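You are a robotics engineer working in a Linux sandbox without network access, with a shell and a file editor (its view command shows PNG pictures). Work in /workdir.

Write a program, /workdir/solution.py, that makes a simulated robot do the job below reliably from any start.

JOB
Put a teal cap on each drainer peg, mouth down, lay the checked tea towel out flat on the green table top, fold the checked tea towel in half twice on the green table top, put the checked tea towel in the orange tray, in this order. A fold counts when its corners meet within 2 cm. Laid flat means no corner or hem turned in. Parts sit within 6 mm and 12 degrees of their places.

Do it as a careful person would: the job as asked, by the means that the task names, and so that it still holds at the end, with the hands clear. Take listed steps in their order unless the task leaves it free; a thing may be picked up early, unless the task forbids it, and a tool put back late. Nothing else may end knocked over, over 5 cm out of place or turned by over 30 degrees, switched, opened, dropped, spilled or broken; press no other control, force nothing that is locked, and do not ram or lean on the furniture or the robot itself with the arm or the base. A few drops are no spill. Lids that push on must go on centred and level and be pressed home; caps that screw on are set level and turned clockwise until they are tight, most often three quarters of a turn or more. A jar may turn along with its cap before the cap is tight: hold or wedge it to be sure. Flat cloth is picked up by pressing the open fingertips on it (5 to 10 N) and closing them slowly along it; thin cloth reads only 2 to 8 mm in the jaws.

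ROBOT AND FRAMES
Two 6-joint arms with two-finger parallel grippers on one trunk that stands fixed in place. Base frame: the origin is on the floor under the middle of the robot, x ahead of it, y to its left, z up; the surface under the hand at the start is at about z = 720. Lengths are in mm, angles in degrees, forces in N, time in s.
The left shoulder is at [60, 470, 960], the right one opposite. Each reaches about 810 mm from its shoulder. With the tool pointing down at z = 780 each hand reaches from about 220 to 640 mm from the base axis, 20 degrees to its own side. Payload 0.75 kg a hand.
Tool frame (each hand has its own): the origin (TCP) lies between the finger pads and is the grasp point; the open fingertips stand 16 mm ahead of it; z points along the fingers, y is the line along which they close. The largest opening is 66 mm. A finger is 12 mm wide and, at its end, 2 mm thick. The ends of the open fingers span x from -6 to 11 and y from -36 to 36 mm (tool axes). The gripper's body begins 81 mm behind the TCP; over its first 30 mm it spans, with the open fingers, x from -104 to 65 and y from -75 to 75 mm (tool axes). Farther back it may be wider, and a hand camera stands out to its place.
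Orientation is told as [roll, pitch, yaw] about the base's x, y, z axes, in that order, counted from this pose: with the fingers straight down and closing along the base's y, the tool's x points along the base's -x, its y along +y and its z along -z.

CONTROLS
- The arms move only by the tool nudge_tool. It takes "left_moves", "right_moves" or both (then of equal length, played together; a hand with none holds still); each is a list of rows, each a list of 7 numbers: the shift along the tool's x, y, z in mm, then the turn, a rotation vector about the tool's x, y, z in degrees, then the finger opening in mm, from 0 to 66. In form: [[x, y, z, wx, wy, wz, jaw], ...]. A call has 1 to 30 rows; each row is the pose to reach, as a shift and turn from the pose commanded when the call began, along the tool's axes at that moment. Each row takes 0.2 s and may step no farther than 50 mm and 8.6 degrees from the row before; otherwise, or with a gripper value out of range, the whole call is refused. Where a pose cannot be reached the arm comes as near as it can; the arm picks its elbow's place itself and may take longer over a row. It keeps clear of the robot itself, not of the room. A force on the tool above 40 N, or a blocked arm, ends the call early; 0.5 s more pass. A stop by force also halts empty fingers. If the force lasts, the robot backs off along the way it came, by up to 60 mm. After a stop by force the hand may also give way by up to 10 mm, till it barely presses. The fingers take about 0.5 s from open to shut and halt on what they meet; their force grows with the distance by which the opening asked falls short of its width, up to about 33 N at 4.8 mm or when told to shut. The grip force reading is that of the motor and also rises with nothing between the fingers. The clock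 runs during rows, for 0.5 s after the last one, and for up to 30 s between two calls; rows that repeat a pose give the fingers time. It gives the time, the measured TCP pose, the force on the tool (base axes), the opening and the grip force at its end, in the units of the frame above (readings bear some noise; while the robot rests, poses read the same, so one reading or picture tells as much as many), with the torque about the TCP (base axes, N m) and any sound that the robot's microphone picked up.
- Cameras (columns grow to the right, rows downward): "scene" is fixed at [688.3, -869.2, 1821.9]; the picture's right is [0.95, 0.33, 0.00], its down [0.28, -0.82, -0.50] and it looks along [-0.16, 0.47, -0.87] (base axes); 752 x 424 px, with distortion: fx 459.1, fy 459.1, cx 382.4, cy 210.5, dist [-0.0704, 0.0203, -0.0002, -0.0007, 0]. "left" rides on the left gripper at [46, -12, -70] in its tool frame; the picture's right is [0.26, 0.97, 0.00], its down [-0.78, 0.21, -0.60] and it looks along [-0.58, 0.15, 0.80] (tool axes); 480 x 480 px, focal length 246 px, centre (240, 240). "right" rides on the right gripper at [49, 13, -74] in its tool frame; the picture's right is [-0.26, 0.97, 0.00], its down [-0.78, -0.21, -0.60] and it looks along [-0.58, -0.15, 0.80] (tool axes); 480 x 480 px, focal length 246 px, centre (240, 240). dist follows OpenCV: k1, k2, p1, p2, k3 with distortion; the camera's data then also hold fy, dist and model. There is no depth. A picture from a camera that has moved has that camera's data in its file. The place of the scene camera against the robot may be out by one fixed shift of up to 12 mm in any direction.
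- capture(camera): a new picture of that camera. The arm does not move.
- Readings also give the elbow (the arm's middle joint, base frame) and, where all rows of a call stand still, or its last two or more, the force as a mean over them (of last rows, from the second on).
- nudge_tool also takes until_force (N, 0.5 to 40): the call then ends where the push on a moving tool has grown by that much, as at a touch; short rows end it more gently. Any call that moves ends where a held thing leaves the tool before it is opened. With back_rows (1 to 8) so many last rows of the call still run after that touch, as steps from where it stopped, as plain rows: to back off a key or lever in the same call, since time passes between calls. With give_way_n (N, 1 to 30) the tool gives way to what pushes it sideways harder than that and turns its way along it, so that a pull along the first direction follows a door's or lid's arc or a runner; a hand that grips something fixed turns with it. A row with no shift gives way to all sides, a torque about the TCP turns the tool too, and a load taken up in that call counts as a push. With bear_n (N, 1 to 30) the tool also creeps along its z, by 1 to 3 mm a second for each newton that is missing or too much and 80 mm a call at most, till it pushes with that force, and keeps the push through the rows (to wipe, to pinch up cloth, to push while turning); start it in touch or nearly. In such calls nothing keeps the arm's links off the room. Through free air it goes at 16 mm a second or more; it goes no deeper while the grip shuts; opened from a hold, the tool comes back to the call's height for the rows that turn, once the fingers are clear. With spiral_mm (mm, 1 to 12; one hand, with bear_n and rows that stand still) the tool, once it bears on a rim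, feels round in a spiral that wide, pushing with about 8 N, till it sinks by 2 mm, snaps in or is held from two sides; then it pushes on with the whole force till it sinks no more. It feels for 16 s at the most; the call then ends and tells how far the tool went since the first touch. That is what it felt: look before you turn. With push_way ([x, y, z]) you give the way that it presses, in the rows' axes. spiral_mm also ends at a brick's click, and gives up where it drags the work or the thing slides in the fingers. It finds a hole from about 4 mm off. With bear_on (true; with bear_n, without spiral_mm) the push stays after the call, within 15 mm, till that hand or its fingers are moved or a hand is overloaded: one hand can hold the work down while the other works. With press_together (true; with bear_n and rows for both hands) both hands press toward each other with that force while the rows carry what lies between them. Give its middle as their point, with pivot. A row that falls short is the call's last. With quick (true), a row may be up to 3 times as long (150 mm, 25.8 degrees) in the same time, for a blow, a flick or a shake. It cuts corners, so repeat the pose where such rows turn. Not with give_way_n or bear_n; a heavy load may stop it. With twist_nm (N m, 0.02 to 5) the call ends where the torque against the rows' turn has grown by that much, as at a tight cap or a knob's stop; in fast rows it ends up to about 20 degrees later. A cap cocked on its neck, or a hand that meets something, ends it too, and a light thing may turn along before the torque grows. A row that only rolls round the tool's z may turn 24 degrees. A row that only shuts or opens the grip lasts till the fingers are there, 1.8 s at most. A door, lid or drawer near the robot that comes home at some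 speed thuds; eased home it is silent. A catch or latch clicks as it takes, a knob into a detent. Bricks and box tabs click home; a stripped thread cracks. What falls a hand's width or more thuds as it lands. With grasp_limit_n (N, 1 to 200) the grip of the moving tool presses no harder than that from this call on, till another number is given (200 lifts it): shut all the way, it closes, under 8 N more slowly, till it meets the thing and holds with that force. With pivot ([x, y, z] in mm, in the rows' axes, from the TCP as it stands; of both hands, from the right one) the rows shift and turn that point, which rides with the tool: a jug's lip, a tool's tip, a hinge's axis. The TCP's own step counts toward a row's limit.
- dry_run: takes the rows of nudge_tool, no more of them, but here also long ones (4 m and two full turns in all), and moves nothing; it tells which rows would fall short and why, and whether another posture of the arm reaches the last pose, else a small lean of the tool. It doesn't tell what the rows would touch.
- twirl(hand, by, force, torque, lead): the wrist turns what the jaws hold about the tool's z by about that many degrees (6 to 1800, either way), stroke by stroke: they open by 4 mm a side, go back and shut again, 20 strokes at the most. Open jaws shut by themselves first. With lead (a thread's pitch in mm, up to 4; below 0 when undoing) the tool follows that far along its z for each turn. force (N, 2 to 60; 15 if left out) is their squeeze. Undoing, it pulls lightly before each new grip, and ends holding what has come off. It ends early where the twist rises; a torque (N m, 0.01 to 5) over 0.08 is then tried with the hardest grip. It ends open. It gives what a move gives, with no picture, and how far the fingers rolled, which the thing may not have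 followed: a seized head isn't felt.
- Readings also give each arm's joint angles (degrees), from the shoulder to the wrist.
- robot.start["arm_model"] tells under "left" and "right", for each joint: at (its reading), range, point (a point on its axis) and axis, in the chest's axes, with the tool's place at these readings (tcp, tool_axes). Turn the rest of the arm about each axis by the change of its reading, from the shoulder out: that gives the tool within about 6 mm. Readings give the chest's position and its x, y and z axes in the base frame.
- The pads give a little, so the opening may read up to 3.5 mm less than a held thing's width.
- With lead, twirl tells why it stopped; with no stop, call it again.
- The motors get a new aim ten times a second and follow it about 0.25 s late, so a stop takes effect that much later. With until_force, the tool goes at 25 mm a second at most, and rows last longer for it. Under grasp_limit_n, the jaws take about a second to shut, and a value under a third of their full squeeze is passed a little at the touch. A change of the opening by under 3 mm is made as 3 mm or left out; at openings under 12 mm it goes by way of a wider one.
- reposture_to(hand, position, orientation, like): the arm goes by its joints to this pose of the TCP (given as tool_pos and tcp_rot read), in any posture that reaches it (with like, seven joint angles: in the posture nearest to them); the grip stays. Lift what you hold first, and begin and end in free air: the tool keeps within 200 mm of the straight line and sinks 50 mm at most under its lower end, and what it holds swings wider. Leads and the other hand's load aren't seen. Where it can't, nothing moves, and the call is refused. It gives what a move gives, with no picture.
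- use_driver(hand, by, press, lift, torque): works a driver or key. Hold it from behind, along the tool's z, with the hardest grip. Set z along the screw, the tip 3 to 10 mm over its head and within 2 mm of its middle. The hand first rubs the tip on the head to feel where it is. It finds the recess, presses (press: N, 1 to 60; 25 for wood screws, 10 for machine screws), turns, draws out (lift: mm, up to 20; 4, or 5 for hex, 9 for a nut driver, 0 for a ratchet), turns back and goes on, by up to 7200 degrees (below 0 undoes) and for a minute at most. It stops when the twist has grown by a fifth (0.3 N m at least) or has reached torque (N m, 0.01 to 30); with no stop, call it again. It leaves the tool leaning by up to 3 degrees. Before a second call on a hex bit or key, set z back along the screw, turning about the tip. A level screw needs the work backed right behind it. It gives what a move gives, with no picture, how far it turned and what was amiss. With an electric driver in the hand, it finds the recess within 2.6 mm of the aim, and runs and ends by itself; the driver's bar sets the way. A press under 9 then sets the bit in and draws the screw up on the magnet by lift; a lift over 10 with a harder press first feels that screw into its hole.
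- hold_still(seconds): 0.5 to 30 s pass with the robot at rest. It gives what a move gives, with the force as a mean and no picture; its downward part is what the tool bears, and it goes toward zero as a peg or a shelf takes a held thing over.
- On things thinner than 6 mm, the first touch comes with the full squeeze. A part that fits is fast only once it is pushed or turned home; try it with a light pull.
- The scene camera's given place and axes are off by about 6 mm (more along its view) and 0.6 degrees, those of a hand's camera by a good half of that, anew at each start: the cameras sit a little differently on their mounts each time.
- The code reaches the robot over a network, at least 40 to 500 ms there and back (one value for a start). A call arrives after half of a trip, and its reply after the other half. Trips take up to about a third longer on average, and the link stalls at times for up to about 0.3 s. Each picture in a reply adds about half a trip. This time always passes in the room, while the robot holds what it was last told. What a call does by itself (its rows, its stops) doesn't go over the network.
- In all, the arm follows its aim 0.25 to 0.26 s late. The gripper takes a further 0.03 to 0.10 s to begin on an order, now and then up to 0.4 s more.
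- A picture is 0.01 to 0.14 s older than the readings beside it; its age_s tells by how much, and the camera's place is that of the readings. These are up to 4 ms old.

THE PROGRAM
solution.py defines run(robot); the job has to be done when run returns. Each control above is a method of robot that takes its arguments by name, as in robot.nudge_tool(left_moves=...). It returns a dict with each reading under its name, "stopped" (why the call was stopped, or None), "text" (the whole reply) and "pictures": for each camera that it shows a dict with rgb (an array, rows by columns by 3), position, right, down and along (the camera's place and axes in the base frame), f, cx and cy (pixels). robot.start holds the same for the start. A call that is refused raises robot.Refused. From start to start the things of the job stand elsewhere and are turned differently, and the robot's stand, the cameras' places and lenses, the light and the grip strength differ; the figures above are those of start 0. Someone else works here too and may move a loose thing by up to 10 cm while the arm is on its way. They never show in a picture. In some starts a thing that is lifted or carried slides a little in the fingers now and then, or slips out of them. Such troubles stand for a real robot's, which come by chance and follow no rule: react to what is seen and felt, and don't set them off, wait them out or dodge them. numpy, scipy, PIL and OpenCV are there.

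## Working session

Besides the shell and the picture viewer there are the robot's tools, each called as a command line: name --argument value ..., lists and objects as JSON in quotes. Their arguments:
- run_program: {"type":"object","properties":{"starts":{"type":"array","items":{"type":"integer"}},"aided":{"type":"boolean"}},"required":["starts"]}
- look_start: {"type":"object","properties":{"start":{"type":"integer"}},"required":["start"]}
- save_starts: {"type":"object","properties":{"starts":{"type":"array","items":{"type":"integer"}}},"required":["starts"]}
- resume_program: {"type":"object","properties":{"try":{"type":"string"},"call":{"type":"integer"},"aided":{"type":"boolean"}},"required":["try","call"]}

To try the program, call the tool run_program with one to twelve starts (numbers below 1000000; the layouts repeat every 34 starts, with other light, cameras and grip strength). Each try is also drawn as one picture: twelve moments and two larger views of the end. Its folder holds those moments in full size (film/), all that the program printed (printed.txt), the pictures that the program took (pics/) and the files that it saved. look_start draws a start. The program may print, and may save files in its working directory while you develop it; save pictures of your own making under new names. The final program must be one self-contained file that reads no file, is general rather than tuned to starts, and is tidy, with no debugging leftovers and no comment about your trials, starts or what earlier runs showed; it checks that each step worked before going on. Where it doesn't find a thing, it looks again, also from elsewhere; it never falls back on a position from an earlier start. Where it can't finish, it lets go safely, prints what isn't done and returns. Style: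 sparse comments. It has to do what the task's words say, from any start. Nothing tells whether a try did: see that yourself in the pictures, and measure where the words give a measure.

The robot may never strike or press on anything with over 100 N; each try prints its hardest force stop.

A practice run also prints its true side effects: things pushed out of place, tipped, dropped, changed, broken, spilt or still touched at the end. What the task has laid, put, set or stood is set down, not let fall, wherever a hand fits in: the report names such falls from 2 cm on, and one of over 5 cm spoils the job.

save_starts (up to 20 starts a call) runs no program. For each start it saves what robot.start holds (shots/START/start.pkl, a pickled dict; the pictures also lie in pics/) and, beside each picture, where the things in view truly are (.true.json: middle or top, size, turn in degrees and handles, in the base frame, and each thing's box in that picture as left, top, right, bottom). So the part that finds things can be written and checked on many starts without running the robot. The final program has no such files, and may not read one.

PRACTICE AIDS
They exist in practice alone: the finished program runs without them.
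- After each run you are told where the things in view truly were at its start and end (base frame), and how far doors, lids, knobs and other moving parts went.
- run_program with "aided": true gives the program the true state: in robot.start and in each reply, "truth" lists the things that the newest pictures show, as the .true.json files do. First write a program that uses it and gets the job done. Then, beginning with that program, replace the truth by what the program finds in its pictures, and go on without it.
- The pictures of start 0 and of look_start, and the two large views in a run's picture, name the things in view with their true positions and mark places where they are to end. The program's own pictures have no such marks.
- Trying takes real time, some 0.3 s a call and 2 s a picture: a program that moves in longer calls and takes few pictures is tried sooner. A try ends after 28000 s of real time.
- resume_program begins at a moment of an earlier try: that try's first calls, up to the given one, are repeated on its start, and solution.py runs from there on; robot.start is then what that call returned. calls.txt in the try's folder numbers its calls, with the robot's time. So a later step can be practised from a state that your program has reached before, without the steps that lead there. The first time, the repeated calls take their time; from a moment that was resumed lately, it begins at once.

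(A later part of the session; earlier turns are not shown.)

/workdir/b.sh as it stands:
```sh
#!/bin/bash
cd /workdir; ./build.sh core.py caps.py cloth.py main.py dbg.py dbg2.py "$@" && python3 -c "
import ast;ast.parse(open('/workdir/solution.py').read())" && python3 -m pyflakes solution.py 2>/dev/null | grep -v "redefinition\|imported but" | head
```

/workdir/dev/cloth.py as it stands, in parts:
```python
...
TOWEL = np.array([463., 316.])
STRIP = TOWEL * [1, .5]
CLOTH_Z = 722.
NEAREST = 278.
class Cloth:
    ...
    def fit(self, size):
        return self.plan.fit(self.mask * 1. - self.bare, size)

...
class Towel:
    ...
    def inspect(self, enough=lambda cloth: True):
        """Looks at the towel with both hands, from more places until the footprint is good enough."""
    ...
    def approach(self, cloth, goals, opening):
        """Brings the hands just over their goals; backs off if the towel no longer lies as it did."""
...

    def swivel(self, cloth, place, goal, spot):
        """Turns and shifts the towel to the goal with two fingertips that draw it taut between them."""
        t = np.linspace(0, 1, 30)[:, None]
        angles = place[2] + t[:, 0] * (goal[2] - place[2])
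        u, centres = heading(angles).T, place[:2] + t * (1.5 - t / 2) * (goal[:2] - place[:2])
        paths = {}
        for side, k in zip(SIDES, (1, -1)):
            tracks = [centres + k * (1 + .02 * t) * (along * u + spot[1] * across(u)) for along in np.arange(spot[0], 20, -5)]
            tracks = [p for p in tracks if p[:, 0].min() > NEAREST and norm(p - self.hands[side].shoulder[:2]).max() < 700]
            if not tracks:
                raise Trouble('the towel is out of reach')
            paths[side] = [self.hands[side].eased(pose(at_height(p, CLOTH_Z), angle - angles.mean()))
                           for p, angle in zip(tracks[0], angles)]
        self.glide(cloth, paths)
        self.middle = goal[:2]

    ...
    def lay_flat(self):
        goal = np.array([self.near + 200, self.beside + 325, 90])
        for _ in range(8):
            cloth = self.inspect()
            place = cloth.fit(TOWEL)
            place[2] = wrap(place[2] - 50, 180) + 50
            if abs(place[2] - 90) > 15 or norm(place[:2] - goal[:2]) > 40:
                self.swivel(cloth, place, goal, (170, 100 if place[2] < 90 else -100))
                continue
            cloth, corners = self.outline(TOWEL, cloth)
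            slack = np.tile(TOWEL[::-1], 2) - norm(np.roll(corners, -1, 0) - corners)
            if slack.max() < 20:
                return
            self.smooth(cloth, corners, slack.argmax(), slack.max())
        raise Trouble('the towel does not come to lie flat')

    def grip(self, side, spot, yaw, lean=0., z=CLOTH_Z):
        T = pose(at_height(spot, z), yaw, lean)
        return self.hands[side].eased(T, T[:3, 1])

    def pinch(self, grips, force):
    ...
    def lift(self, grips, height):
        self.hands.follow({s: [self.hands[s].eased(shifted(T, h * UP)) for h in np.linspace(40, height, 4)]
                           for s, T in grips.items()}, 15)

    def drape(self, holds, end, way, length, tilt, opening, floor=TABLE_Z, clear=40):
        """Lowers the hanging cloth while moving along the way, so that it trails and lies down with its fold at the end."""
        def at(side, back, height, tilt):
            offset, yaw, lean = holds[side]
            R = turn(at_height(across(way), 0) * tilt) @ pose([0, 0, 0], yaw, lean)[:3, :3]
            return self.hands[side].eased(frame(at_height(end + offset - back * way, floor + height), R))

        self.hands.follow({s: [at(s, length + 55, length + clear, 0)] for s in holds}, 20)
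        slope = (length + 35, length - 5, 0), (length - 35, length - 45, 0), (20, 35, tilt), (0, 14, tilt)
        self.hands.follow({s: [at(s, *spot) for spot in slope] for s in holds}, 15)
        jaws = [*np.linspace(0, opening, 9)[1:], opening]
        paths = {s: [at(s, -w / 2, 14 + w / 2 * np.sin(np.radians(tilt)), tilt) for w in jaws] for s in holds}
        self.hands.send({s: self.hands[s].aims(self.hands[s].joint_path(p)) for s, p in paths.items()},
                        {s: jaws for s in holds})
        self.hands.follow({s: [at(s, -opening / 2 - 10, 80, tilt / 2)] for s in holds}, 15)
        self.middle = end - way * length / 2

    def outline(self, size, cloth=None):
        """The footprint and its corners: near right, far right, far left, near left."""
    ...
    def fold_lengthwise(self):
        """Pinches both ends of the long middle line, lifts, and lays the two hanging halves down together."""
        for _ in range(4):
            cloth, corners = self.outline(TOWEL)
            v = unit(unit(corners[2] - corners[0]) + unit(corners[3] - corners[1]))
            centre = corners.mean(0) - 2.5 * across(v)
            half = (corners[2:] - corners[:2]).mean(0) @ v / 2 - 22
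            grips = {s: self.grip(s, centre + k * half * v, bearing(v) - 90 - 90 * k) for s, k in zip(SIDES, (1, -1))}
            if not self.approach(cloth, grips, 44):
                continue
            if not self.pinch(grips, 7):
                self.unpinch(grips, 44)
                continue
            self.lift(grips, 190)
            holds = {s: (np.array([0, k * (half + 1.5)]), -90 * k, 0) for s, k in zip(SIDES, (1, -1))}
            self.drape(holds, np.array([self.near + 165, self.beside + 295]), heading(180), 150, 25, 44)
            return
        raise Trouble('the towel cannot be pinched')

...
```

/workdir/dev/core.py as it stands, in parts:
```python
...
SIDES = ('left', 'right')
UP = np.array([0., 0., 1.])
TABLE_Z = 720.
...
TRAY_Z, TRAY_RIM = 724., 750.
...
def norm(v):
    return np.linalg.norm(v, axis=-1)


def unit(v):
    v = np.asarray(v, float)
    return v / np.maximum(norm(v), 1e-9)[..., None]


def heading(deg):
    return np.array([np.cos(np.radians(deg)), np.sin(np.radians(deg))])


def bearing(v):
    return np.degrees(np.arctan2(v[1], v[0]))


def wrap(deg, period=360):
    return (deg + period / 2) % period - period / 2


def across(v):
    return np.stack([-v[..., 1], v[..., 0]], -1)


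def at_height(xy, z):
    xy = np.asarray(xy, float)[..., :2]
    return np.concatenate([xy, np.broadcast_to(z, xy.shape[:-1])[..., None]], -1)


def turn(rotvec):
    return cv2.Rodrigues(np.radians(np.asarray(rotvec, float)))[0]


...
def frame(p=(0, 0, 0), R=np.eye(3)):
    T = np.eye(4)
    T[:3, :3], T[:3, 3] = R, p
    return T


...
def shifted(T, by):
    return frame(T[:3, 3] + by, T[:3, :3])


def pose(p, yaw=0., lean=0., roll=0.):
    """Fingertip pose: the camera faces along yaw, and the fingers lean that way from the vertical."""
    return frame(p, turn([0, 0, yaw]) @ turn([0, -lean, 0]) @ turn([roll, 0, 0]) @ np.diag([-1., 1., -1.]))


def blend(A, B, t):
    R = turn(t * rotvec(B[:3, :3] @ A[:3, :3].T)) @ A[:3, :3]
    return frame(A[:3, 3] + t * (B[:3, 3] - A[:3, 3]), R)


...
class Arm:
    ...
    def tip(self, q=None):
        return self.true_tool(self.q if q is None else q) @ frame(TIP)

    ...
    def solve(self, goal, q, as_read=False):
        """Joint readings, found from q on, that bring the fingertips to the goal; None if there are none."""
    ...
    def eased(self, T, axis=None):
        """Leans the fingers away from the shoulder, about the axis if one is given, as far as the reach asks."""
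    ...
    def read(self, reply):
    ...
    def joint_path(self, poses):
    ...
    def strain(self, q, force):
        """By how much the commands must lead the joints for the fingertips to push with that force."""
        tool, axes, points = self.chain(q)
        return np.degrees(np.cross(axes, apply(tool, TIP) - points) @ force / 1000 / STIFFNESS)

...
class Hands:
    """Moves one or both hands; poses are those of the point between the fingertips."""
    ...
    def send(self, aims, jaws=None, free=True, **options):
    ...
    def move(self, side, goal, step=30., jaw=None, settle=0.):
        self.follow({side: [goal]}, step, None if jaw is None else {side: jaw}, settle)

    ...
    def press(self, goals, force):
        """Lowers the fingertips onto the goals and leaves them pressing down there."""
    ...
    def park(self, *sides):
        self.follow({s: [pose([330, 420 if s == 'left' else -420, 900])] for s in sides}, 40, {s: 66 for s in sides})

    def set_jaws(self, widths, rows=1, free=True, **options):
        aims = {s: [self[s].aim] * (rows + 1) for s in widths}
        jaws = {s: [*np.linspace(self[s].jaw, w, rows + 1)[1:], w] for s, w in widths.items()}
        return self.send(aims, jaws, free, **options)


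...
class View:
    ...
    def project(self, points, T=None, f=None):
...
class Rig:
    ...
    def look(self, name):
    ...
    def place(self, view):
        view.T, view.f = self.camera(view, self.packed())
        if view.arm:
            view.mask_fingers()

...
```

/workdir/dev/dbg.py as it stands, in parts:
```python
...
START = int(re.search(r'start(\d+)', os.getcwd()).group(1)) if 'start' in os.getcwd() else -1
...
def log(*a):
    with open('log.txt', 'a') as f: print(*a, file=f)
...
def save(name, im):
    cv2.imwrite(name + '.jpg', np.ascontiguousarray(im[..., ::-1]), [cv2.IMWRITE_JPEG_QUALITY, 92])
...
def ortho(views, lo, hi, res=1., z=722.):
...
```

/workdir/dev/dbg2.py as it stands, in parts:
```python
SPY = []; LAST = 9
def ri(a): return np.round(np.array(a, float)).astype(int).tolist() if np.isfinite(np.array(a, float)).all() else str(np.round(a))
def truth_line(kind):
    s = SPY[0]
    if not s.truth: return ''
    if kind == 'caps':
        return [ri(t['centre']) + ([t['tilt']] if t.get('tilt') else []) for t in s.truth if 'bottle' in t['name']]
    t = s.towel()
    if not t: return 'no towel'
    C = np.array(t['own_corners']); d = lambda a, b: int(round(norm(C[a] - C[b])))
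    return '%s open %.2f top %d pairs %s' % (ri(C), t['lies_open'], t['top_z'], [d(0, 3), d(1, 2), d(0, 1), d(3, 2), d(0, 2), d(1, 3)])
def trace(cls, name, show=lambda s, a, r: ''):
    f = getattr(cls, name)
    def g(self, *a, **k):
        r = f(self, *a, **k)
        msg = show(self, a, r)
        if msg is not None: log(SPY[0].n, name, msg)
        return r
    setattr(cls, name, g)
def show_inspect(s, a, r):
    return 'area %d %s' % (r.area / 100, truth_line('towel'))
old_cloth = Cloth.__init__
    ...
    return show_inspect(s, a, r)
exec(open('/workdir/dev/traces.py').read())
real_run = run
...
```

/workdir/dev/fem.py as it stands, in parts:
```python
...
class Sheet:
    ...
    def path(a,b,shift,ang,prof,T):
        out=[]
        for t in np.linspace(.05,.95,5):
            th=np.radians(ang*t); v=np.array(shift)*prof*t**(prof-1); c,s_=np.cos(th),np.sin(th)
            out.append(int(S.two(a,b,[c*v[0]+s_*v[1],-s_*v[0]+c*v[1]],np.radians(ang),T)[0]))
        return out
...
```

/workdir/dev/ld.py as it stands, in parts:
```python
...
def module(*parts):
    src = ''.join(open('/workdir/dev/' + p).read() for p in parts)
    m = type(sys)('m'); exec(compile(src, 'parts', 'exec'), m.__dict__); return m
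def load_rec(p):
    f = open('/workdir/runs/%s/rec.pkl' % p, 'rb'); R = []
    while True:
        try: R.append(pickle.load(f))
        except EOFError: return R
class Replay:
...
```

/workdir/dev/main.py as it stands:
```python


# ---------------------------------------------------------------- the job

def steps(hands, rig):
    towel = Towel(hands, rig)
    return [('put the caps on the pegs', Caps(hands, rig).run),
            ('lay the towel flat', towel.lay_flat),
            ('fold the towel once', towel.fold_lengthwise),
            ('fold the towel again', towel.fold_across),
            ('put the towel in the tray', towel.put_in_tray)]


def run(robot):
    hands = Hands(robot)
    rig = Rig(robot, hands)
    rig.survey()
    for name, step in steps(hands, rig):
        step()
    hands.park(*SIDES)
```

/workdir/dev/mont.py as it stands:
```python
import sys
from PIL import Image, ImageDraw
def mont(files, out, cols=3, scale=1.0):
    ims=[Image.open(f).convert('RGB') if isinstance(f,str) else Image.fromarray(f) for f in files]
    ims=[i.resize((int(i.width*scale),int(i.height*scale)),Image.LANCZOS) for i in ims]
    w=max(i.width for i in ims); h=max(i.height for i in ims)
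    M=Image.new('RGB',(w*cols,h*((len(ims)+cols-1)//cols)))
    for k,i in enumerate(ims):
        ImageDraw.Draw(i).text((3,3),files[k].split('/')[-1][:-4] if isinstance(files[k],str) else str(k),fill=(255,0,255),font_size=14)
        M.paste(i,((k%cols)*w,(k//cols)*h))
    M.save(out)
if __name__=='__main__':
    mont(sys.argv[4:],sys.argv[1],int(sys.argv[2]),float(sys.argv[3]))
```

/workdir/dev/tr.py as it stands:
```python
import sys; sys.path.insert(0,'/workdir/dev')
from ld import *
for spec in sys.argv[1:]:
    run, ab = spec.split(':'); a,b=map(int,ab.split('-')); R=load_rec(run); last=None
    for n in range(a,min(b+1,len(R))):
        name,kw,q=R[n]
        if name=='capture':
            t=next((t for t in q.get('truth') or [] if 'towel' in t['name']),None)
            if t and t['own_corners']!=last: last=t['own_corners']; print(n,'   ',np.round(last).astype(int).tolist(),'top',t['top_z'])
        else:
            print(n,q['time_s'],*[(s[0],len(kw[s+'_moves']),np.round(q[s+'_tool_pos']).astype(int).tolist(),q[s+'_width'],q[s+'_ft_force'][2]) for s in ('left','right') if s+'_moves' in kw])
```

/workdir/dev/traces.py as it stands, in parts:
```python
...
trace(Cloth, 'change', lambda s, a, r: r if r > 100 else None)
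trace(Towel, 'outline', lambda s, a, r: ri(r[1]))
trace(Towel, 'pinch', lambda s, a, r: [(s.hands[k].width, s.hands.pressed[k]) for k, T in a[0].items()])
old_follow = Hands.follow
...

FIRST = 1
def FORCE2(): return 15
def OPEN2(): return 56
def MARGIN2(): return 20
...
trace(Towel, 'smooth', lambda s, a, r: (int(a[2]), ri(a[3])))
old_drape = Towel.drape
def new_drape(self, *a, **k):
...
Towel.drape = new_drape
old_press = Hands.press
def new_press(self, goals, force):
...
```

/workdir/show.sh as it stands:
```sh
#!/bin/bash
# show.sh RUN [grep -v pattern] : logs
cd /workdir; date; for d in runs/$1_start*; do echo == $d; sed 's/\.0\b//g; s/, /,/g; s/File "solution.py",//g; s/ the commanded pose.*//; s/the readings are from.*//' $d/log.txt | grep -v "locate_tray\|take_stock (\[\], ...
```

```bash
cd /workdir && python3 dev/tr.py 024_start19:48-53 024_start31:61-65 024_start31:105-113 024_start4:90-96 | cut -c1-170; python3 dev/mont.py v/m.png 4 .6 runs/024_start4/film/*  >/dev/null; ls runs/024_start4/film runs/024_start31/film | tr '\n' ' '
```

```text
48 89.2 ('r', 2, [459, -128, 746], 43.7, 2.8)
49 91.6 ('l', 8, [475, 277, 737], 44.1, 12.0) ('r', 8, [459, -128, 739], 43.7, 14.3)
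50 97.0 ('l', 10, [476, 275, 737], 4.8, 2.4) ('r', 10, [460, -128, 739], 5.5, 2.1)
51 99.4 ('l', 8, [474, 276, 737], 4.8, 9.3) ('r', 8, [462, -127, 739], 4.8, 10.0)
52 100.7 ('l', 2, [474, 276, 737], 2.1, 8.8) ('r', 2, [462, -127, 739], 2.3, 11.4)
53 104.6 ('l', 14, [468, 277, 920], 2.1, -4.8) ('r', 14, [458, -131, 921], 2.1, -5.4)
61 96.2 ('r', 2, [403, -78, 746], 44.0, -5.1)
62 97.2 ('l', 2, [419, 325, 744], 44.0, -2.6)
63 99.4 ('l', 8, [420, 325, 737], 44.0, 17.3) ('r', 8, [402, -78, 738], 44.0, 8.0)
64 108.0 ('l', 10, [420, 324, 737], 3.2, 15.1) ('r', 10, [403, -78, 738], 2.7, 7.2)
65 111.6 ('l', 14, [420, 323, 921], 2.4, -4.0) ('r', 14, [400, -79, 921], 2.7, -5.4)
105 178.6 ('l', 2, [439, 67, 745], 55.6, -0.3) ('r', 2, [482, -44, 754], 55.9, -0.9)
106 179.6 ('l', 2, [436, 70, 741], 55.6, -2.5) ('r', 2, [479, -46, 748], 55.9, -3.7)
107 180.6 ('r', 2, [480, -48, 749], 55.9, 0.8)
108 181.6 ('r', 2, [480, -48, 749], 55.9, 0.4)
109 183.8 ('l', 8, [439, 67, 736], 55.6, 16.2) ('r', 8, [480, -48, 742], 55.9, 16.2)
110 192.2 ('l', 13, [438, 65, 736], 6.8, 16.3) ('r', 13, [480, -49, 742], 4.9, 17.5)
111 196.6 ('l', 19, [438, 72, 982], 2.7, -4.9) ('r', 19, [472, -47, 988], 4.3, -0.6)
112     [[470, -54, 749], [474, -43, 776], [469, -38, 750], [472, -46, 752]] top 986.0
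113 199.4 ('l', 9, [583, 65, 983], 2.7, -1.2) ('r', 9, [590, -66, 992], 4.3, -1.2)
90 206.2 ('l', 2, [444, 78, 743], 56.0, 3.8) ('r', 2, [480, -36, 744], 56.0, -1.1)
91 207.5 ('r', 2, [477, -39, 738], 56.0, -4.4)
92 208.8 ('r', 2, [478, -37, 742], 56.0, -2.2)
93 211.3 ('l', 8, [447, 78, 738], 55.8, 19.3) ('r', 8, [480, -37, 736], 55.8, 18.5)
94 222.6 ('l', 13, [449, 78, 738], 2.8, 17.5) ('r', 13, [484, -39, 735], 3.6, 17.9)
95 227.4 ('l', 19, [442, 81, 977], 2.6, -5.6) ('r', 19, [476, -39, 979], 3.6, 1.6)
96     [[455, -55, 750], [491, -39, 776], [483, -39, 750], [456, -50, 753]] top 986.0
runs/024_start31/film: 00_0s.png 01_18s.png 02_38s.png 03_49s.png 04_62s.png 05_77s.png 06_90s.png 07_119s.png 08_133s.png 09_154s.png 10_175s.png 11_199s.png  runs/024_start4/film: 00_0s.png 01_19s.png 02_40s.png 03_55s.png 04_76s.png 05_92s.png 06_104s.png 07_121s.png 08_153s.png 09_183s.png 10_200s.png 11_231s.png 
```

```bash
cd /workdir && python3 - <<'EOF'
import sys; sys.path.insert(0,'dev')
from ld import *
ims=[]
for run,calls in (('024_start4',(63,96)),('024_start31',(66,112)),):
    R=load_rec(run)
    for c in calls:
        while R[c][0]!='capture': c-=1
        p=R[c][2]['pictures']['scene']; T=np.c_[p['right'],p['down'],p['along']]
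        l=(np.array([450,50,850])-p['position'])@T; u,v=(l[:2]/l[2]*p['f']+[p['cx'],p['cy']]).astype(int)
        im=cv2.copyMakeBorder(p['rgb'],150,150,150,150,0)[v+40:v+260,u+40:u+260]
        ims.append(cv2.resize(np.clip(im*(110/im.mean()),0,255).astype(np.uint8),(400,400),interpolation=cv2.INTER_CUBIC))
cv2.imwrite('v/m.png',np.hstack(ims)[...,::-1])
EOF
```

```text
(no output)
```

View /workdir/v/m.png

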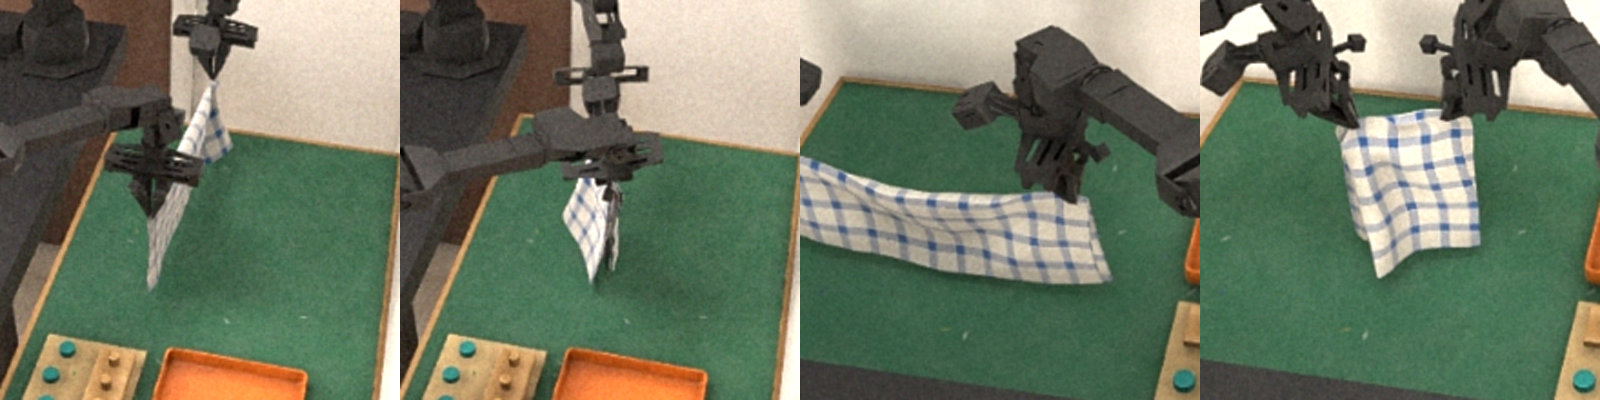

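```bash
cd /workdir/dev && cat > ik.py <<'EOF'
from ld import *
np.set_printoptions(precision=0, suppress=True, linewidth=200)
m=module('core.py','caps.py','cloth.py'); R=load_rec('024_start31'); H=m.Hands(Replay(R))
def test(side,T,q0=None):
    a=H[side]; lim=a.limits.copy(); a.limits=np.array([[-999,999]]*6)
    q=a.solve(m.pose([400,100 if side=='left' else -100,850]),a.rest); T0=a.tip(q)
    for t in np.linspace(0,1,25):
        q=a.solve(m.blend(T0,T,t),q)
        if q is None: break
    a.limits=lim; return q
if __name__=='__main__':
  for side,k in (('left',1),('right',-1)):
    a=H[side]
    for p,yaw,lean in (([600,58*k,975],90*k,-15),([580,58*k,930],90*k,-15),([510,58*k,890],90*k,-15),([538,40*k,722],90*k,-15),([508,57*k,722],90*k,-5),([458,57*k,722],90*k,-5),([600,58*k,975],-90*k,30)):
        T=a.eased(m.pose(p,yaw,lean)); print(side,p,yaw,lean,'tilt',np.degrees(np.arccos(-T[2,2])).round(),test(side,T))
EOF
python3 ik.py; python3 -c "import mujoco" 2>&1 | tail -1
```

```text
left [600, 58, 975] 90 -15 tilt 43.0 [ 32.  41.  52.  21.  48. 110.]
left [580, 58, 930] 90 -15 tilt 35.0 [ 34.  43.  53.  18.  53. 114.]
left [510, 58, 890] 90 -15 tilt 20.0 [ 38.  45.  53.  13.  68. 124.]
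left [538, 40, 722] 90 -15 tilt 24.0 [ 37.  63.  52.  18.  46. 116.]
left [508, 57, 722] 90 -5 tilt 12.0 [ 41.  61.  53.   5.  55. 128.]
left [458, 57, 722] 90 -5 tilt 5.0 [ 44.  59.  57.   4.  61. 133.]
left [600, 58, 975] -90 30 tilt 49.0 [ 29.  43.  50.  38.  52. -82.]
right [600, -58, 975] -90 -15 tilt 43.0 [ 32.  41.  52.  21.  48. 110.]
right [580, -58, 930] -90 -15 tilt 35.0 [ 33.  43.  53.  18.  53. 114.]
right [510, -58, 890] -90 -15 tilt 20.0 [ 38.  45.  53.  13.  68. 124.]
right [538, -40, 722] -90 -15 tilt 24.0 [ 37.  63.  52.  18.  46. 116.]
right [508, -57, 722] -90 -5 tilt 12.0 [ 41.  61.  53.   5.  55. 128.]
right [458, -57, 722] -90 -5 tilt 5.0 [ 44.  59.  57.   4.  61. 132.]
right [600, -58, 975] 90 30 tilt 49.0 [ 29.  43.  50.  38.  52. -82.]
```

```bash
cd /workdir && grep -h -o "Trouble: the.*" runs/024_start*/log.txt; cd dev && python3 - <<'EOF'
from ik import *
for side,k in (('left',1),):
    a=H[side]
    for p,yaw,lean,tilt in (([330,58,734],90,-15,25),([350,58,755],90,-15,25),([330,58,734],90,-5,25),([330,58,734],-90,30,25),([300,58,800],90,-15,12),([330,58,734],-90,20,25)):
        T=m.frame(p,m.turn([0,-tilt,0])@m.pose(p,yaw,lean)[:3,:3]); print(p,yaw,lean,test(side,T))
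a=H['right']
for p in ([548,-42,723],[548,-42,803]):
    T=m.pose([548,-42,723],-71,-15); T=a.eased(T,T[:3,1]); T[:3,3]=p; print(np.degrees(np.arccos(-T[2,2])),test('right',T))
EOF
```

```text
Trouble: the right hand cannot reach [506. -73. 840.]
Trouble: the towel is out of reach
Trouble: the left hand cannot reach [356.  54. 760.]
Trouble: the left hand cannot reach [356.  58. 760.]
[330, 58, 734] 90 -15 [ 63.  36. 109. -57.  17. 201.]
[350, 58, 755] 90 -15 [ 60.  34. 107. -45.  18. 188.]
[330, 58, 734] 90 -5 [ 65.  39. 101. -41.  31. 188.]
[330, 58, 734] -90 30 [  58.   35.  117. -165.   11.  126.]
[300, 58, 800] 90 -15 [ 61.  25. 107.  -6.  29. 154.]
[330, 58, 734] -90 20 [ 62.  36. 111. -72.  11.  36.]
54.99999999999999 None
54.99999999999999 [25. 80. 15. 55. 82. 89.]
```

```bash
cd /workdir/dev && cat > x2.py <<'EOF'

def pop_variant():
    L = open('/workdir/dev/variants.txt').read().split('\n'); open('/workdir/dev/variants.txt', 'w').write('\n'.join(L[1:]))
    log('VARIANT', L[0]); return eval('dict(%s)' % L[0])
SHOTS = []
def shot(rig, cam, at=None, r=110):
    v = rig.look(cam); im = v.rgb
    if at is not None:
        u, w = v.project(np.array(at, float)).astype(int); im = cv2.copyMakeBorder(im, 200, 200, 200, 200, 0)[w + 200 - r:w + 200 + r, u + 200 - r:u + 200 + r]
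    SHOTS.append(cv2.resize(np.clip(im * (85 / v.felt_bright), 0, 255).astype(np.uint8), (300, 300), interpolation=cv2.INTER_CUBIC if at is not None else cv2.INTER_AREA))
    save('strip', np.hstack(SHOTS))
def fold_across(self):
    V = dict(w=56, f=15, b=20, lean=-5, tilt=10, step=5, stretch=1, z=1, off=0, rel=44); V.update(pop_variant()); H = self.hands
    cloth, corners = self.outline(STRIP)
    u = unit(corners[1] - corners[0] + corners[2] - corners[3])
    half = (corners[2:] - corners[:2]).mean(0) @ across(u) / 2 - V['b']
    grips = {s: H[s].eased(pose(at_height(corners.mean(0) + V['off'] * u + k * half * across(u), CLOTH_Z + V['z']), bearing(u) + 90 * k, V['lean'])) for s, k in zip(SIDES, (1, -1))}
    self.approach(cloth, grips, V['w'])
    H.press(grips, V['f']); t0 = SPY[0].t
    jaws = [*np.arange(V['w'] - V['step'], 8, -V['step']), 0, 0]
    r = H.send({s: [H[s].aim + .01 * (i % 2) * V.get('jog', 0) for i in range(len(jaws))] for s in SIDES}, {s: jaws for s in SIDES}, False, grasp_limit_n=200)
    if r['stopped']:
        for s in SIDES: H[s].jaw = min(H[s].width, 66)
        self.pinch(grips, V['f'])
    log('closed in %.1f' % (SPY[0].t - t0), [(H[s].width, ri(H[s].tip()[:3, 3] - grips[s][:3, 3]), H[s].force[2]) for s in SIDES], H.pressed)
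    shot(self.rig, 'left'); shot(self.rig, 'right'); log('   ', truth_line('towel'))
    self.lift(grips, 255)
    shot(self.rig, 'scene', [470, 10, 860], 90); log('    tips', [ri(H[s].tip()[:3, 3]) for s in SIDES])
    holds = {s: (np.array([0, k * (half + V['stretch'])]), 90 * k, V['lean']) for s, k in zip(SIDES, (1, -1))}
    self.drape(holds, np.array([345., 0.]), heading(180), 215, V['tilt'], V['rel'])
    cloth = self.inspect(); SHOTS.append(ortho(cloth.views, [300, -150], [600, 150], 1.)); save('strip', np.hstack(SHOTS))
Towel.fold_across = fold_across
LAST = 4
EOF
cat > variants.txt <<'EOF'
f=15
f=25
f=15,w=44,step=10
f=15,w=66,b=32
EOF
echo "024_start31 3" >> resume.txt; cd .. && ./b.sh x2.py; grep -n "^9[6-9]\|^100" runs/024_start31/calls.txt | cut -c1-100
```

```text
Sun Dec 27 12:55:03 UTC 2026
96:96 164.4 s nudge_tool
97:97 164.5 s capture
98:98 164.7 s capture
99:99 164.8 s capture
100:100 174.6 s nudge_tool
```

resume_program --try "024_start31" --call 87 --aided true

```text
start 31: the program ran to its end; ended at 222 s after 35 calls; force stops 0; side effects: none; picture: runs/025_start31/film.png
truly, at the start (base frame, mm): teal bottle cap middle [285.0, -468.0, 734.0], turned -90.0 degrees; teal bottle cap middle [275.0, -409.0, 734.0], turned -40.0 degrees; teal bottle cap middle [285.0, -350.0, 734.0], turned 10.0 degrees; teal bottle cap middle [275.0, -291.0, 734.0], turned 60.0 degrees; teal bottle cap middle [285.0, -232.0, 734.0], turned 110.0 degrees; checked tea towel middle [446.0, 260.0, 721.0], its own corners [[182.0, 140.0, 720.0], [639.0, 66.0, 722.0], [701.0, 376.0, 721.0], [245.0, 450.0, 721.0]], 100% lying open; green table top top [498.0, -150.0, 720.0], turned -90.0 degrees; orange tray top [563.0, -350.0,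 724.0], turned 0.0 degrees; cap drainer middle [370.0, -350.0, 746.0], turned 0.0 degrees; draining board middle [328.0, -350.0, 724.0], turned 0.0 degrees; orange tray middle [563.0, -350.0, 735.0], turned 0.0 degrees; folded yellow t-shirt middle [421.0, -638.0, 751.0], turned -89.0 degrees; folded yellow t-shirt middle [419.0, -635.0, 730.0], turned -91.0 degrees
truly, at the end (base frame, mm): teal bottle cap middle [285.0, -468.0, 734.0], turned -90.0 degrees; teal bottle cap middle [275.0, -409.0, 734.0], turned -40.0 degrees; teal bottle cap middle [285.0, -350.0, 734.0], turned 10.0 degrees; teal bottle cap middle [275.0, -291.0, 734.0], turned 60.0 degrees; teal bottle cap middle [285.0, -232.0, 734.0], turned 110.0 degrees; checked tea towel middle [438.0, -5.0, 725.0], its own corners [[545.0, -93.0, 721.0], [539.0, -75.0, 727.0], [554.0, -75.0, 725.0], [548.0, -82.0, 723.0]], 27% lying open; green table top top [498.0, -150.0, 720.0], turned -90.0 degrees; orange tray top [563.0, -350.0, 724.0], turned 0.0 degrees; cap drainer middle [370.0, -350.0, 746.0], turned 0.0 degrees; draining board middle [328.0, -350.0, 724.0], turned 0.0 degrees; folded yellow t-shirt middle [421.0, -638.0, 751.0], turned -89.0 degrees; folded yellow t-shirt middle [419.0, -635.0, 730.0], turned -91.0 degrees; orange tray middle [563.0, -350.0, 735.0], turned 0.0 degrees
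```

```bash
cd /workdir && ./show.sh 025
```

```text
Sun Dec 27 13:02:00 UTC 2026
== runs/025_start31
---- live from call 20
VARIANT f=15
32 inspect area 741 [[251,-139,721],[686,10,723],[697,16,721],[263,-136,721]] open 0.52 top 736 pairs [12,13,460,460,472,447]
32 outline [[258,-140],[704,12],[664,155],[220,1]]
closed in 7.8 [(3,[-1,-4,1],np.float64(15.86)),(3.2,[-3,2,0],np.float64(17.78))] {'left': [3,-2,2,15],'right': [1,2,2,20]}
    [[273,-132,722],[662,5,723],[680,17,721],[283,-128,721]] open 0.47 top 743 pairs [11,22,412,423,433,402]
    tips [[445,58,974],[476,-41,967]]
44 drape [2.4,3.2] [[472,-54,748],[485,-47,773],[483,-38,748],[476,-46,750]] open 0.07 top 988 pairs [9,27,29,11,19,25]
53 inspect area 387 [[545,-93,721],[539,-75,727],[554,-75,725],[548,-82,723]] open 0.27 top 748 pairs [12,15,20,9,21,12]
END 222.1 [[545,-93,721],[539,-75,727],[554,-75,725],[548,-82,723]] open 0.27 top 748 pairs [12,15,20,9,21,12]
```

View /workdir/runs/025_start31/strip.jpg

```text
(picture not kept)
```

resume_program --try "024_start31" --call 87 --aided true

```text
start 31: the program ran to its end; ended at 226 s after 40 calls; force stops 0; side effects: none; picture: runs/026_start31/film.png
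truly, at the start (base frame, mm): teal bottle cap middle [285.0, -468.0, 734.0], turned -90.0 degrees; teal bottle cap middle [275.0, -409.0, 734.0], turned -40.0 degrees; teal bottle cap middle [285.0, -350.0, 734.0], turned 10.0 degrees; teal bottle cap middle [275.0, -291.0, 734.0], turned 60.0 degrees; teal bottle cap middle [285.0, -232.0, 734.0], turned 110.0 degrees; checked tea towel middle [446.0, 260.0, 721.0], its own corners [[182.0, 140.0, 720.0], [639.0, 66.0, 722.0], [701.0, 376.0, 721.0], [245.0, 450.0, 721.0]], 100% lying open; green table top top [498.0, -150.0, 720.0], turned -90.0 degrees; orange tray top [563.0, -350.0, 724.0], turned 0.0 degrees; cap drainer middle [370.0, -350.0, 746.0], turned 0.0 degrees; draining board middle [328.0, -350.0, 724.0], turned 0.0 degrees; orange tray middle [563.0, -350.0, 735.0], turned 0.0 degrees; folded yellow t-shirt middle [421.0, -638.0, 751.0], turned -89.0 degrees; folded yellow t-shirt middle [419.0, -635.0, 730.0], turned -91.0 degrees
truly, at the end (base frame, mm): teal bottle cap middle [285.0, -468.0, 734.0], turned -90.0 degrees; teal bottle cap middle [275.0, -409.0, 734.0], turned -40.0 degrees; teal bottle cap middle [285.0, -350.0, 734.0], turned 10.0 degrees; teal bottle cap middle [275.0, -291.0, 734.0], turned 60.0 degrees; teal bottle cap middle [285.0, -232.0, 734.0], turned 110.0 degrees; checked tea towel middle [440.0, 36.0, 730.0], its own corners [[537.0, -67.0, 721.0], [553.0, -24.0, 723.0], [584.0, 35.0, 721.0], [553.0, 40.0, 723.0]], 30% lying open; green table top top [498.0, -150.0, 720.0], turned -90.0 degrees; orange tray top [563.0, -350.0, 724.0], turned 0.0 degrees; cap drainer middle [370.0, -350.0, 746.0], turned 0.0 degrees; draining board middle [328.0, -350.0, 724.0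], turned 0.0 degrees; folded yellow t-shirt middle [421.0, -638.0, 751.0], turned -89.0 degrees; folded yellow t-shirt middle [419.0, -635.0, 730.0], turned -91.0 degrees; orange tray middle [563.0, -350.0, 735.0], turned 0.0 degrees
```

```bash
cd /workdir && ./show.sh 026
```

```text
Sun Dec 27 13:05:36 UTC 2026
== runs/026_start31
---- live from call 20
VARIANT f=25
32 inspect area 742 [[251,-139,721],[686,10,723],[697,16,721],[263,-136,721]] open 0.52 top 736 pairs [12,13,460,460,472,447]
32 outline [[258,-140],[704,12],[664,155],[219,0]]
   !! 39 nudge_tool ['stopped in row 4 (left hand): the held thing left the tool;
   !! 41 nudge_tool ['stopped in row 4 (left hand): the held thing left the tool;
   !! 43 nudge_tool ['stopped in row 2 (left hand): the held thing left the tool;
45 pinch [(3,[0,0,1,26]),(2.4,[-3,0,0,21])]
closed in 14.8 [(3,[-1,-1,1],np.float64(26.11)),(2.4,[-3,-1,-1],np.float64(20.42))] {'left': [0,0,1,26],'right': [-3,0,0,21]}
    [[274,-122,722],[661,52,722],[677,72,721],[281,-118,721]] open 0.48 top 740 pairs [8,26,424,439,447,416]
    tips [[442,58,970],[476,-42,969]]
49 drape [2.7,2.4] [[457,-38,752],[481,-6,761],[472,39,724],[422,10,737]] open 0.10 top 987 pairs [61,59,41,59,83,66]
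58 inspect area 425 [[537,-67,721],[553,-24,723],[584,35,721],[553,40,723]] open 0.30 top 752 pairs [108,67,46,31,112,64]
END 226.1 [[537,-67,721],[553,-24,723],[584,35,721],[553,40,723]] open 0.30 top 752 pairs [108,67,46,31,112,64]
```

```bash
cd /workdir
cd dev && python3 - <<'EOF'
s=open('cloth.py').read()
s=s.replace("u, centres = heading(angles).T, place[:2] + t * (1.5 - t / 2) * (goal[:2] - place[:2])",
            "u, centres = heading(angles).T, place[:2] + t * (1 + early * (1 - t)) * (goal[:2] - place[:2])")
s=s.replace("def swivel(self, cloth, place, goal, spot):","def swivel(self, cloth, place, goal, spot, early=0.):")
s=s.replace(".max() < 700]",".max() < 720]")
s=s.replace('''            if abs(place[2] - 90) > 15 or norm(place[:2] - goal[:2]) > 40:
                self.swivel(cloth, place, goal, (170, 100 if place[2] < 90 else -100))
                continue
''','''            if place[2] < 15 and (place[:2] - 135 * heading(place[2]) - 100 * heading(place[2] + 90))[0] < NEAREST:
                self.swivel(cloth, place, goal + [15, 25, place[2] - 50], (170, 115), .5)
                continue
            if abs(place[2] - 90) > 15 or norm(place[:2] - goal[:2]) > 40:
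                self.swivel(cloth, place, goal, (170, 100 if place[2] < 90 else -100), .8)
                continue
''')
s=s.replace("v = unit(unit(corners[2] - corners[0]) + unit(corners[3] - corners[1]))","v = heading(bearing((corners[2:] - corners[:2]).mean(0)) - PHI())")
s=s.replace("np.array([self.near + 165, self.beside + 295]), heading(180), 150, 25, 44)","np.array([self.near + 160, self.beside + 325]), heading(180),\n                       [(205, 190, 0), (185, 145, 0), (115, 105, 0), (20, 35, 25), (0, 14, 25)], 44)")
s=s.replace("def drape(self, holds, end, way, length, tilt, opening, floor=TABLE_Z, clear=40):","def drape(self, holds, end, way, slope, opening, floor=TABLE_Z):")
s=s.replace('''        self.hands.follow({s: [at(s, length + 55, length + clear, 0)] for s in holds}, 20)
        slope = (length + 35, length - 5, 0), (length - 35, length - 45, 0), (20, 35, tilt), (0, 14, tilt)
        self.hands.follow({s: [at(s, *spot) for spot in slope] for s in holds}, 15)
''','''        tilt = slope[-1][2]
        self.hands.follow({s: [at(s, *slope[0])] for s in holds}, 20)
        self.hands.follow({s: [at(s, *spot) for spot in slope[1:]] for s in holds}, 15)
''')
s=s.replace("end - way * length / 2","end - way * slope[0][0] * .4")
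open('cloth.py','w').write(s)
t=open('traces.py').read()
t=t.replace("FIRST = 1\n","FIRST = 1\ndef PHI(): return 1.1\n")
a=t.index("old_drape = "); b=t.index("old_press = "); t=t[:a]+t[b:]
t=t.replace("trace(Towel, 'outline', lambda s, a, r: ri(r[1]))\n","")
open('traces.py','w').write(t)
d=open('dbg2.py').read()
d=d.replace("return 'area %d %s' % (r.area / 100, truth_line('towel'))","return truth_line('towel')")
d=d.replace("return '%s open %.2f top %d pairs %s' % (ri(C), t['lies_open'], t['top_z'], [d(0, 3), d(1, 2), d(0, 1), d(3, 2), d(0, 2), d(1, 3)])",
"""P = [d(0, 3), d(1, 2), d(0, 1), d(3, 2), d(0, 2), d(1, 3)]
    if t['lies_open'] > .8: return 'flat %s top %d %s' % (ri(C.mean(0)[:2]), t['top_z'] - 720, P)
    if P[2] > 300:
        u = unit(C[1] + C[2] - C[0] - C[3])[:2]; M = np.array([u, across(u)])
        return 'strip %s %d top %d gaps %s %s len %d' % (ri(C.mean(0) - [0, 0, 720]), bearing(u), t['top_z'] - 720, ri(M @ (C[0] - C[3])[:2]), ri(M @ (C[1] - C[2])[:2]), P[2])
    return 'at %s %s open %.2f top %d max %d' % (ri(C.mean(0) - [0, 0, 720]), ri(C - C.mean(0)), t['lies_open'], t['top_z'] - 720, max(P))""")
open('dbg2.py','w').write(d)
EOF
cat > x2.py <<'EOF'

VARIANTS = eval(open('/workdir/dev/variants.txt').read())
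V = dict(w=(56, 56), f=(15, 15), b=(20, 20), lean=-5, tilt=10, stretch=1, off=-3, rel=44, tray='rim'); V.update(VARIANTS.get(START, {}))
SHOTS = []
def shot(rig, cam, at=None, r=90, say=None):
    v = rig.look(cam); im = v.rgb
    if at is not None:
        u, w = v.project(np.array(at, float)).astype(int); im = cv2.copyMakeBorder(im, 200, 200, 200, 200, 0)[w + 200 - r:w + 200 + r, u + 200 - r:u + 200 + r]
    SHOTS.append(cv2.resize(np.clip(im * (85 / v.felt_bright), 0, 255).astype(np.uint8), (240, 240), interpolation=cv2.INTER_CUBIC if at is not None else cv2.INTER_AREA))
    save('strip', np.hstack(SHOTS))
    if say: log('   ', say, truth_line('towel'))
def top_shot(cloth, c):
    SHOTS.append(ortho(cloth.views, c - 160, c + 159.9, 320 / 240)[:240, :240]); save('strip', np.hstack(SHOTS))
def watched_drape(self, *a, **k):
    H = self.hands; f = H.follow
    def follow(paths, step=30., *r, **kk):
        n = len(next(iter(paths.values())))
        for part in ([slice(0, 2), slice(2, n)] if n > 2 else [slice(0, n)]):
            f({s: p[part] for s, p in paths.items()}, step, *r, **kk)
            if step == 20 or (n > 2 and part.start == 0):
                tip = np.mean([H[s].tip()[:3, 3] for s in paths], 0); shot(self.rig, 'scene', [*tip[:2], 840], say='hang' if step == 20 else None)
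    H.follow = follow
    try: self.drape(*a, **k)
    finally: del H.follow
def press2(H, grips, forces):
    aims = {}
    for (side, goal), force in zip(grips.items(), forces):
        arm = H[side]; aims[side] = arm.aims(arm.joint_path([blend(arm.tip(), goal, t) for t in (.3, .6, .85, 1)]))
        aims[side] += [aims[side][-1] + t * arm.strain(aims[side][-1], -force * UP) for t in (.4, .8, 1, 1)]
    H.send(aims, free=False)
def fold_across(self):
    H = self.hands; log('VARIANT', VARIANTS.get(START))
    goal = np.array([self.near + 242, self.beside + 232, 15])
    for _ in range(4):
        cloth = self.inspect(); place = cloth.fit(STRIP); place[2] = wrap(place[2] - 45, 180) + 45
        if abs(place[2] - goal[2]) < 15 and norm(place[:2] - goal[:2]) < 30: break
        self.swivel(cloth, place, goal, (130, 40))
    cloth, corners = self.outline(STRIP, cloth)
    u = unit(corners[1] - corners[0] + corners[2] - corners[3])
    half = (corners[2:] - corners[:2]).mean(0) @ across(u) / 2 - np.array(V['b'])
    grips = {s: self.grip(s, corners.mean(0) + V['off'] * u + k * h * across(u), bearing(u) + 90 * k, V['lean'], CLOTH_Z + 1) for s, k, h in zip(SIDES, (1, -1), half)}
    H.follow({s: [shifted(T, 80 * UP), shifted(T, 28 * UP)] for s, T in grips.items()}, jaws=dict(zip(SIDES, V['w'])))
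    H.follow({s: [shifted(T, 10 * UP)] for s, T in grips.items()}, 8, settle=1.5)
    for _ in range(3):
        press2(H, grips, V['f']); pressed = [ri(H[s].tip()[:3, 3] - grips[s][:3, 3]) + [round(H[s].force[2])] for s in SIDES]
        if not H.set_jaws({s: 0 for s in grips}, int(max(H[s].width for s in grips) / 5) + 1, free=False, grasp_limit_n=200)['stopped']: break
        for s in SIDES: H[s].jaw = min(H[s].width, 66)
    for s in SIDES: H[s].jaw = 0
    log('    closed', [H[s].width for s in SIDES], pressed, 'lean', [ri(np.degrees(np.arccos(-grips[s][2, 2]))) for s in SIDES])
    shot(self.rig, 'right', say='shut')
    grips = {s: shifted(T, at_height(k * V['stretch'] * across(u), 0)) for (s, T), k in zip(grips.items(), (1, -1))}
    self.lift(grips, 255)
    holds = {s: (np.array([0, k * (h + V['stretch'])]), 90 * k, V['lean']) for s, k, h in zip(SIDES, (1, -1), half)}
    t = V['tilt']
    watched_drape(self, holds, np.array([345., 0.]), heading(180), V.get('slope', [(270, 255, 30), (250, 210, 30), (180, 170, 25), (20, 35, t), (0, 14, t)]), V['rel'])
def put_in_tray(self):
    H = self.hands
    cloth, corners = self.outline(TOWEL / 2); top_shot(cloth, np.array([450., 0]))
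    u = unit(corners[3] - corners[0])
    spot = corners[[0, 3]].mean(0) - 20 * across(u)
    grips = {'right': self.grip('right', spot, bearing(u), 0, CLOTH_Z + 2)}
    H.park('left')
    self.approach(cloth, grips, 60); self.pinch(grips, 7)
    self.lift(grips, 250); shot(self.rig, 'scene', [*spot, 850], say='lifted')
    way = heading(wrap(self.rig.tray[2] + 90, 180) - 90)
    slope = {'rim': [(290, 240, 0), (190, 215, 0), (110, 150, 10), (30, 45, 20), (0, 14, 20)],
             'in': [(230, 275, 0), (215, 210, 0), (160, 170, 10), (20, 35, 20), (0, 14, 20)]}[V['tray']]
    watched_drape(self, {'right': (np.zeros(2), bearing(way) + 90, 0)}, self.rig.tray[:2] + 92 * way, way, slope, 30, TRAY_Z + 2)
    H.move('right', pose([*self.rig.tray[:2] - [120, 0], 930], 0, -5), 40, 66)
    shot(self.rig, 'right')
Towel.fold_across = fold_across; Towel.put_in_tray = put_in_tray
EOF
cat > variants.txt <<'EOF'
{1:dict(stretch=3), 2:dict(stretch=3,tray='in'), 3:dict(w=(44,44),stretch=3), 5:dict(w=(44,44),stretch=3,tray='in'),
 6:dict(w=(44,56),f=(7,15),b=(12,20)), 7:dict(w=(44,56),f=(7,15),b=(12,20),tray='in'),
 8:dict(w=(50,50),f=(10,12),b=(10,10)), 10:dict(w=(50,50),f=(10,12),b=(10,10),tray='in'),
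 11:dict(b=(35,28),stretch=2), 15:dict(b=(35,28),stretch=2,tray='in'), 20:dict(w=(66,66),f=(12,12),stretch=2), 27:dict(w=(66,66),f=(12,12),stretch=2,tray='in')}
EOF
cd .. && ./b.sh x2.py
```

```text
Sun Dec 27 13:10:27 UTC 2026
```

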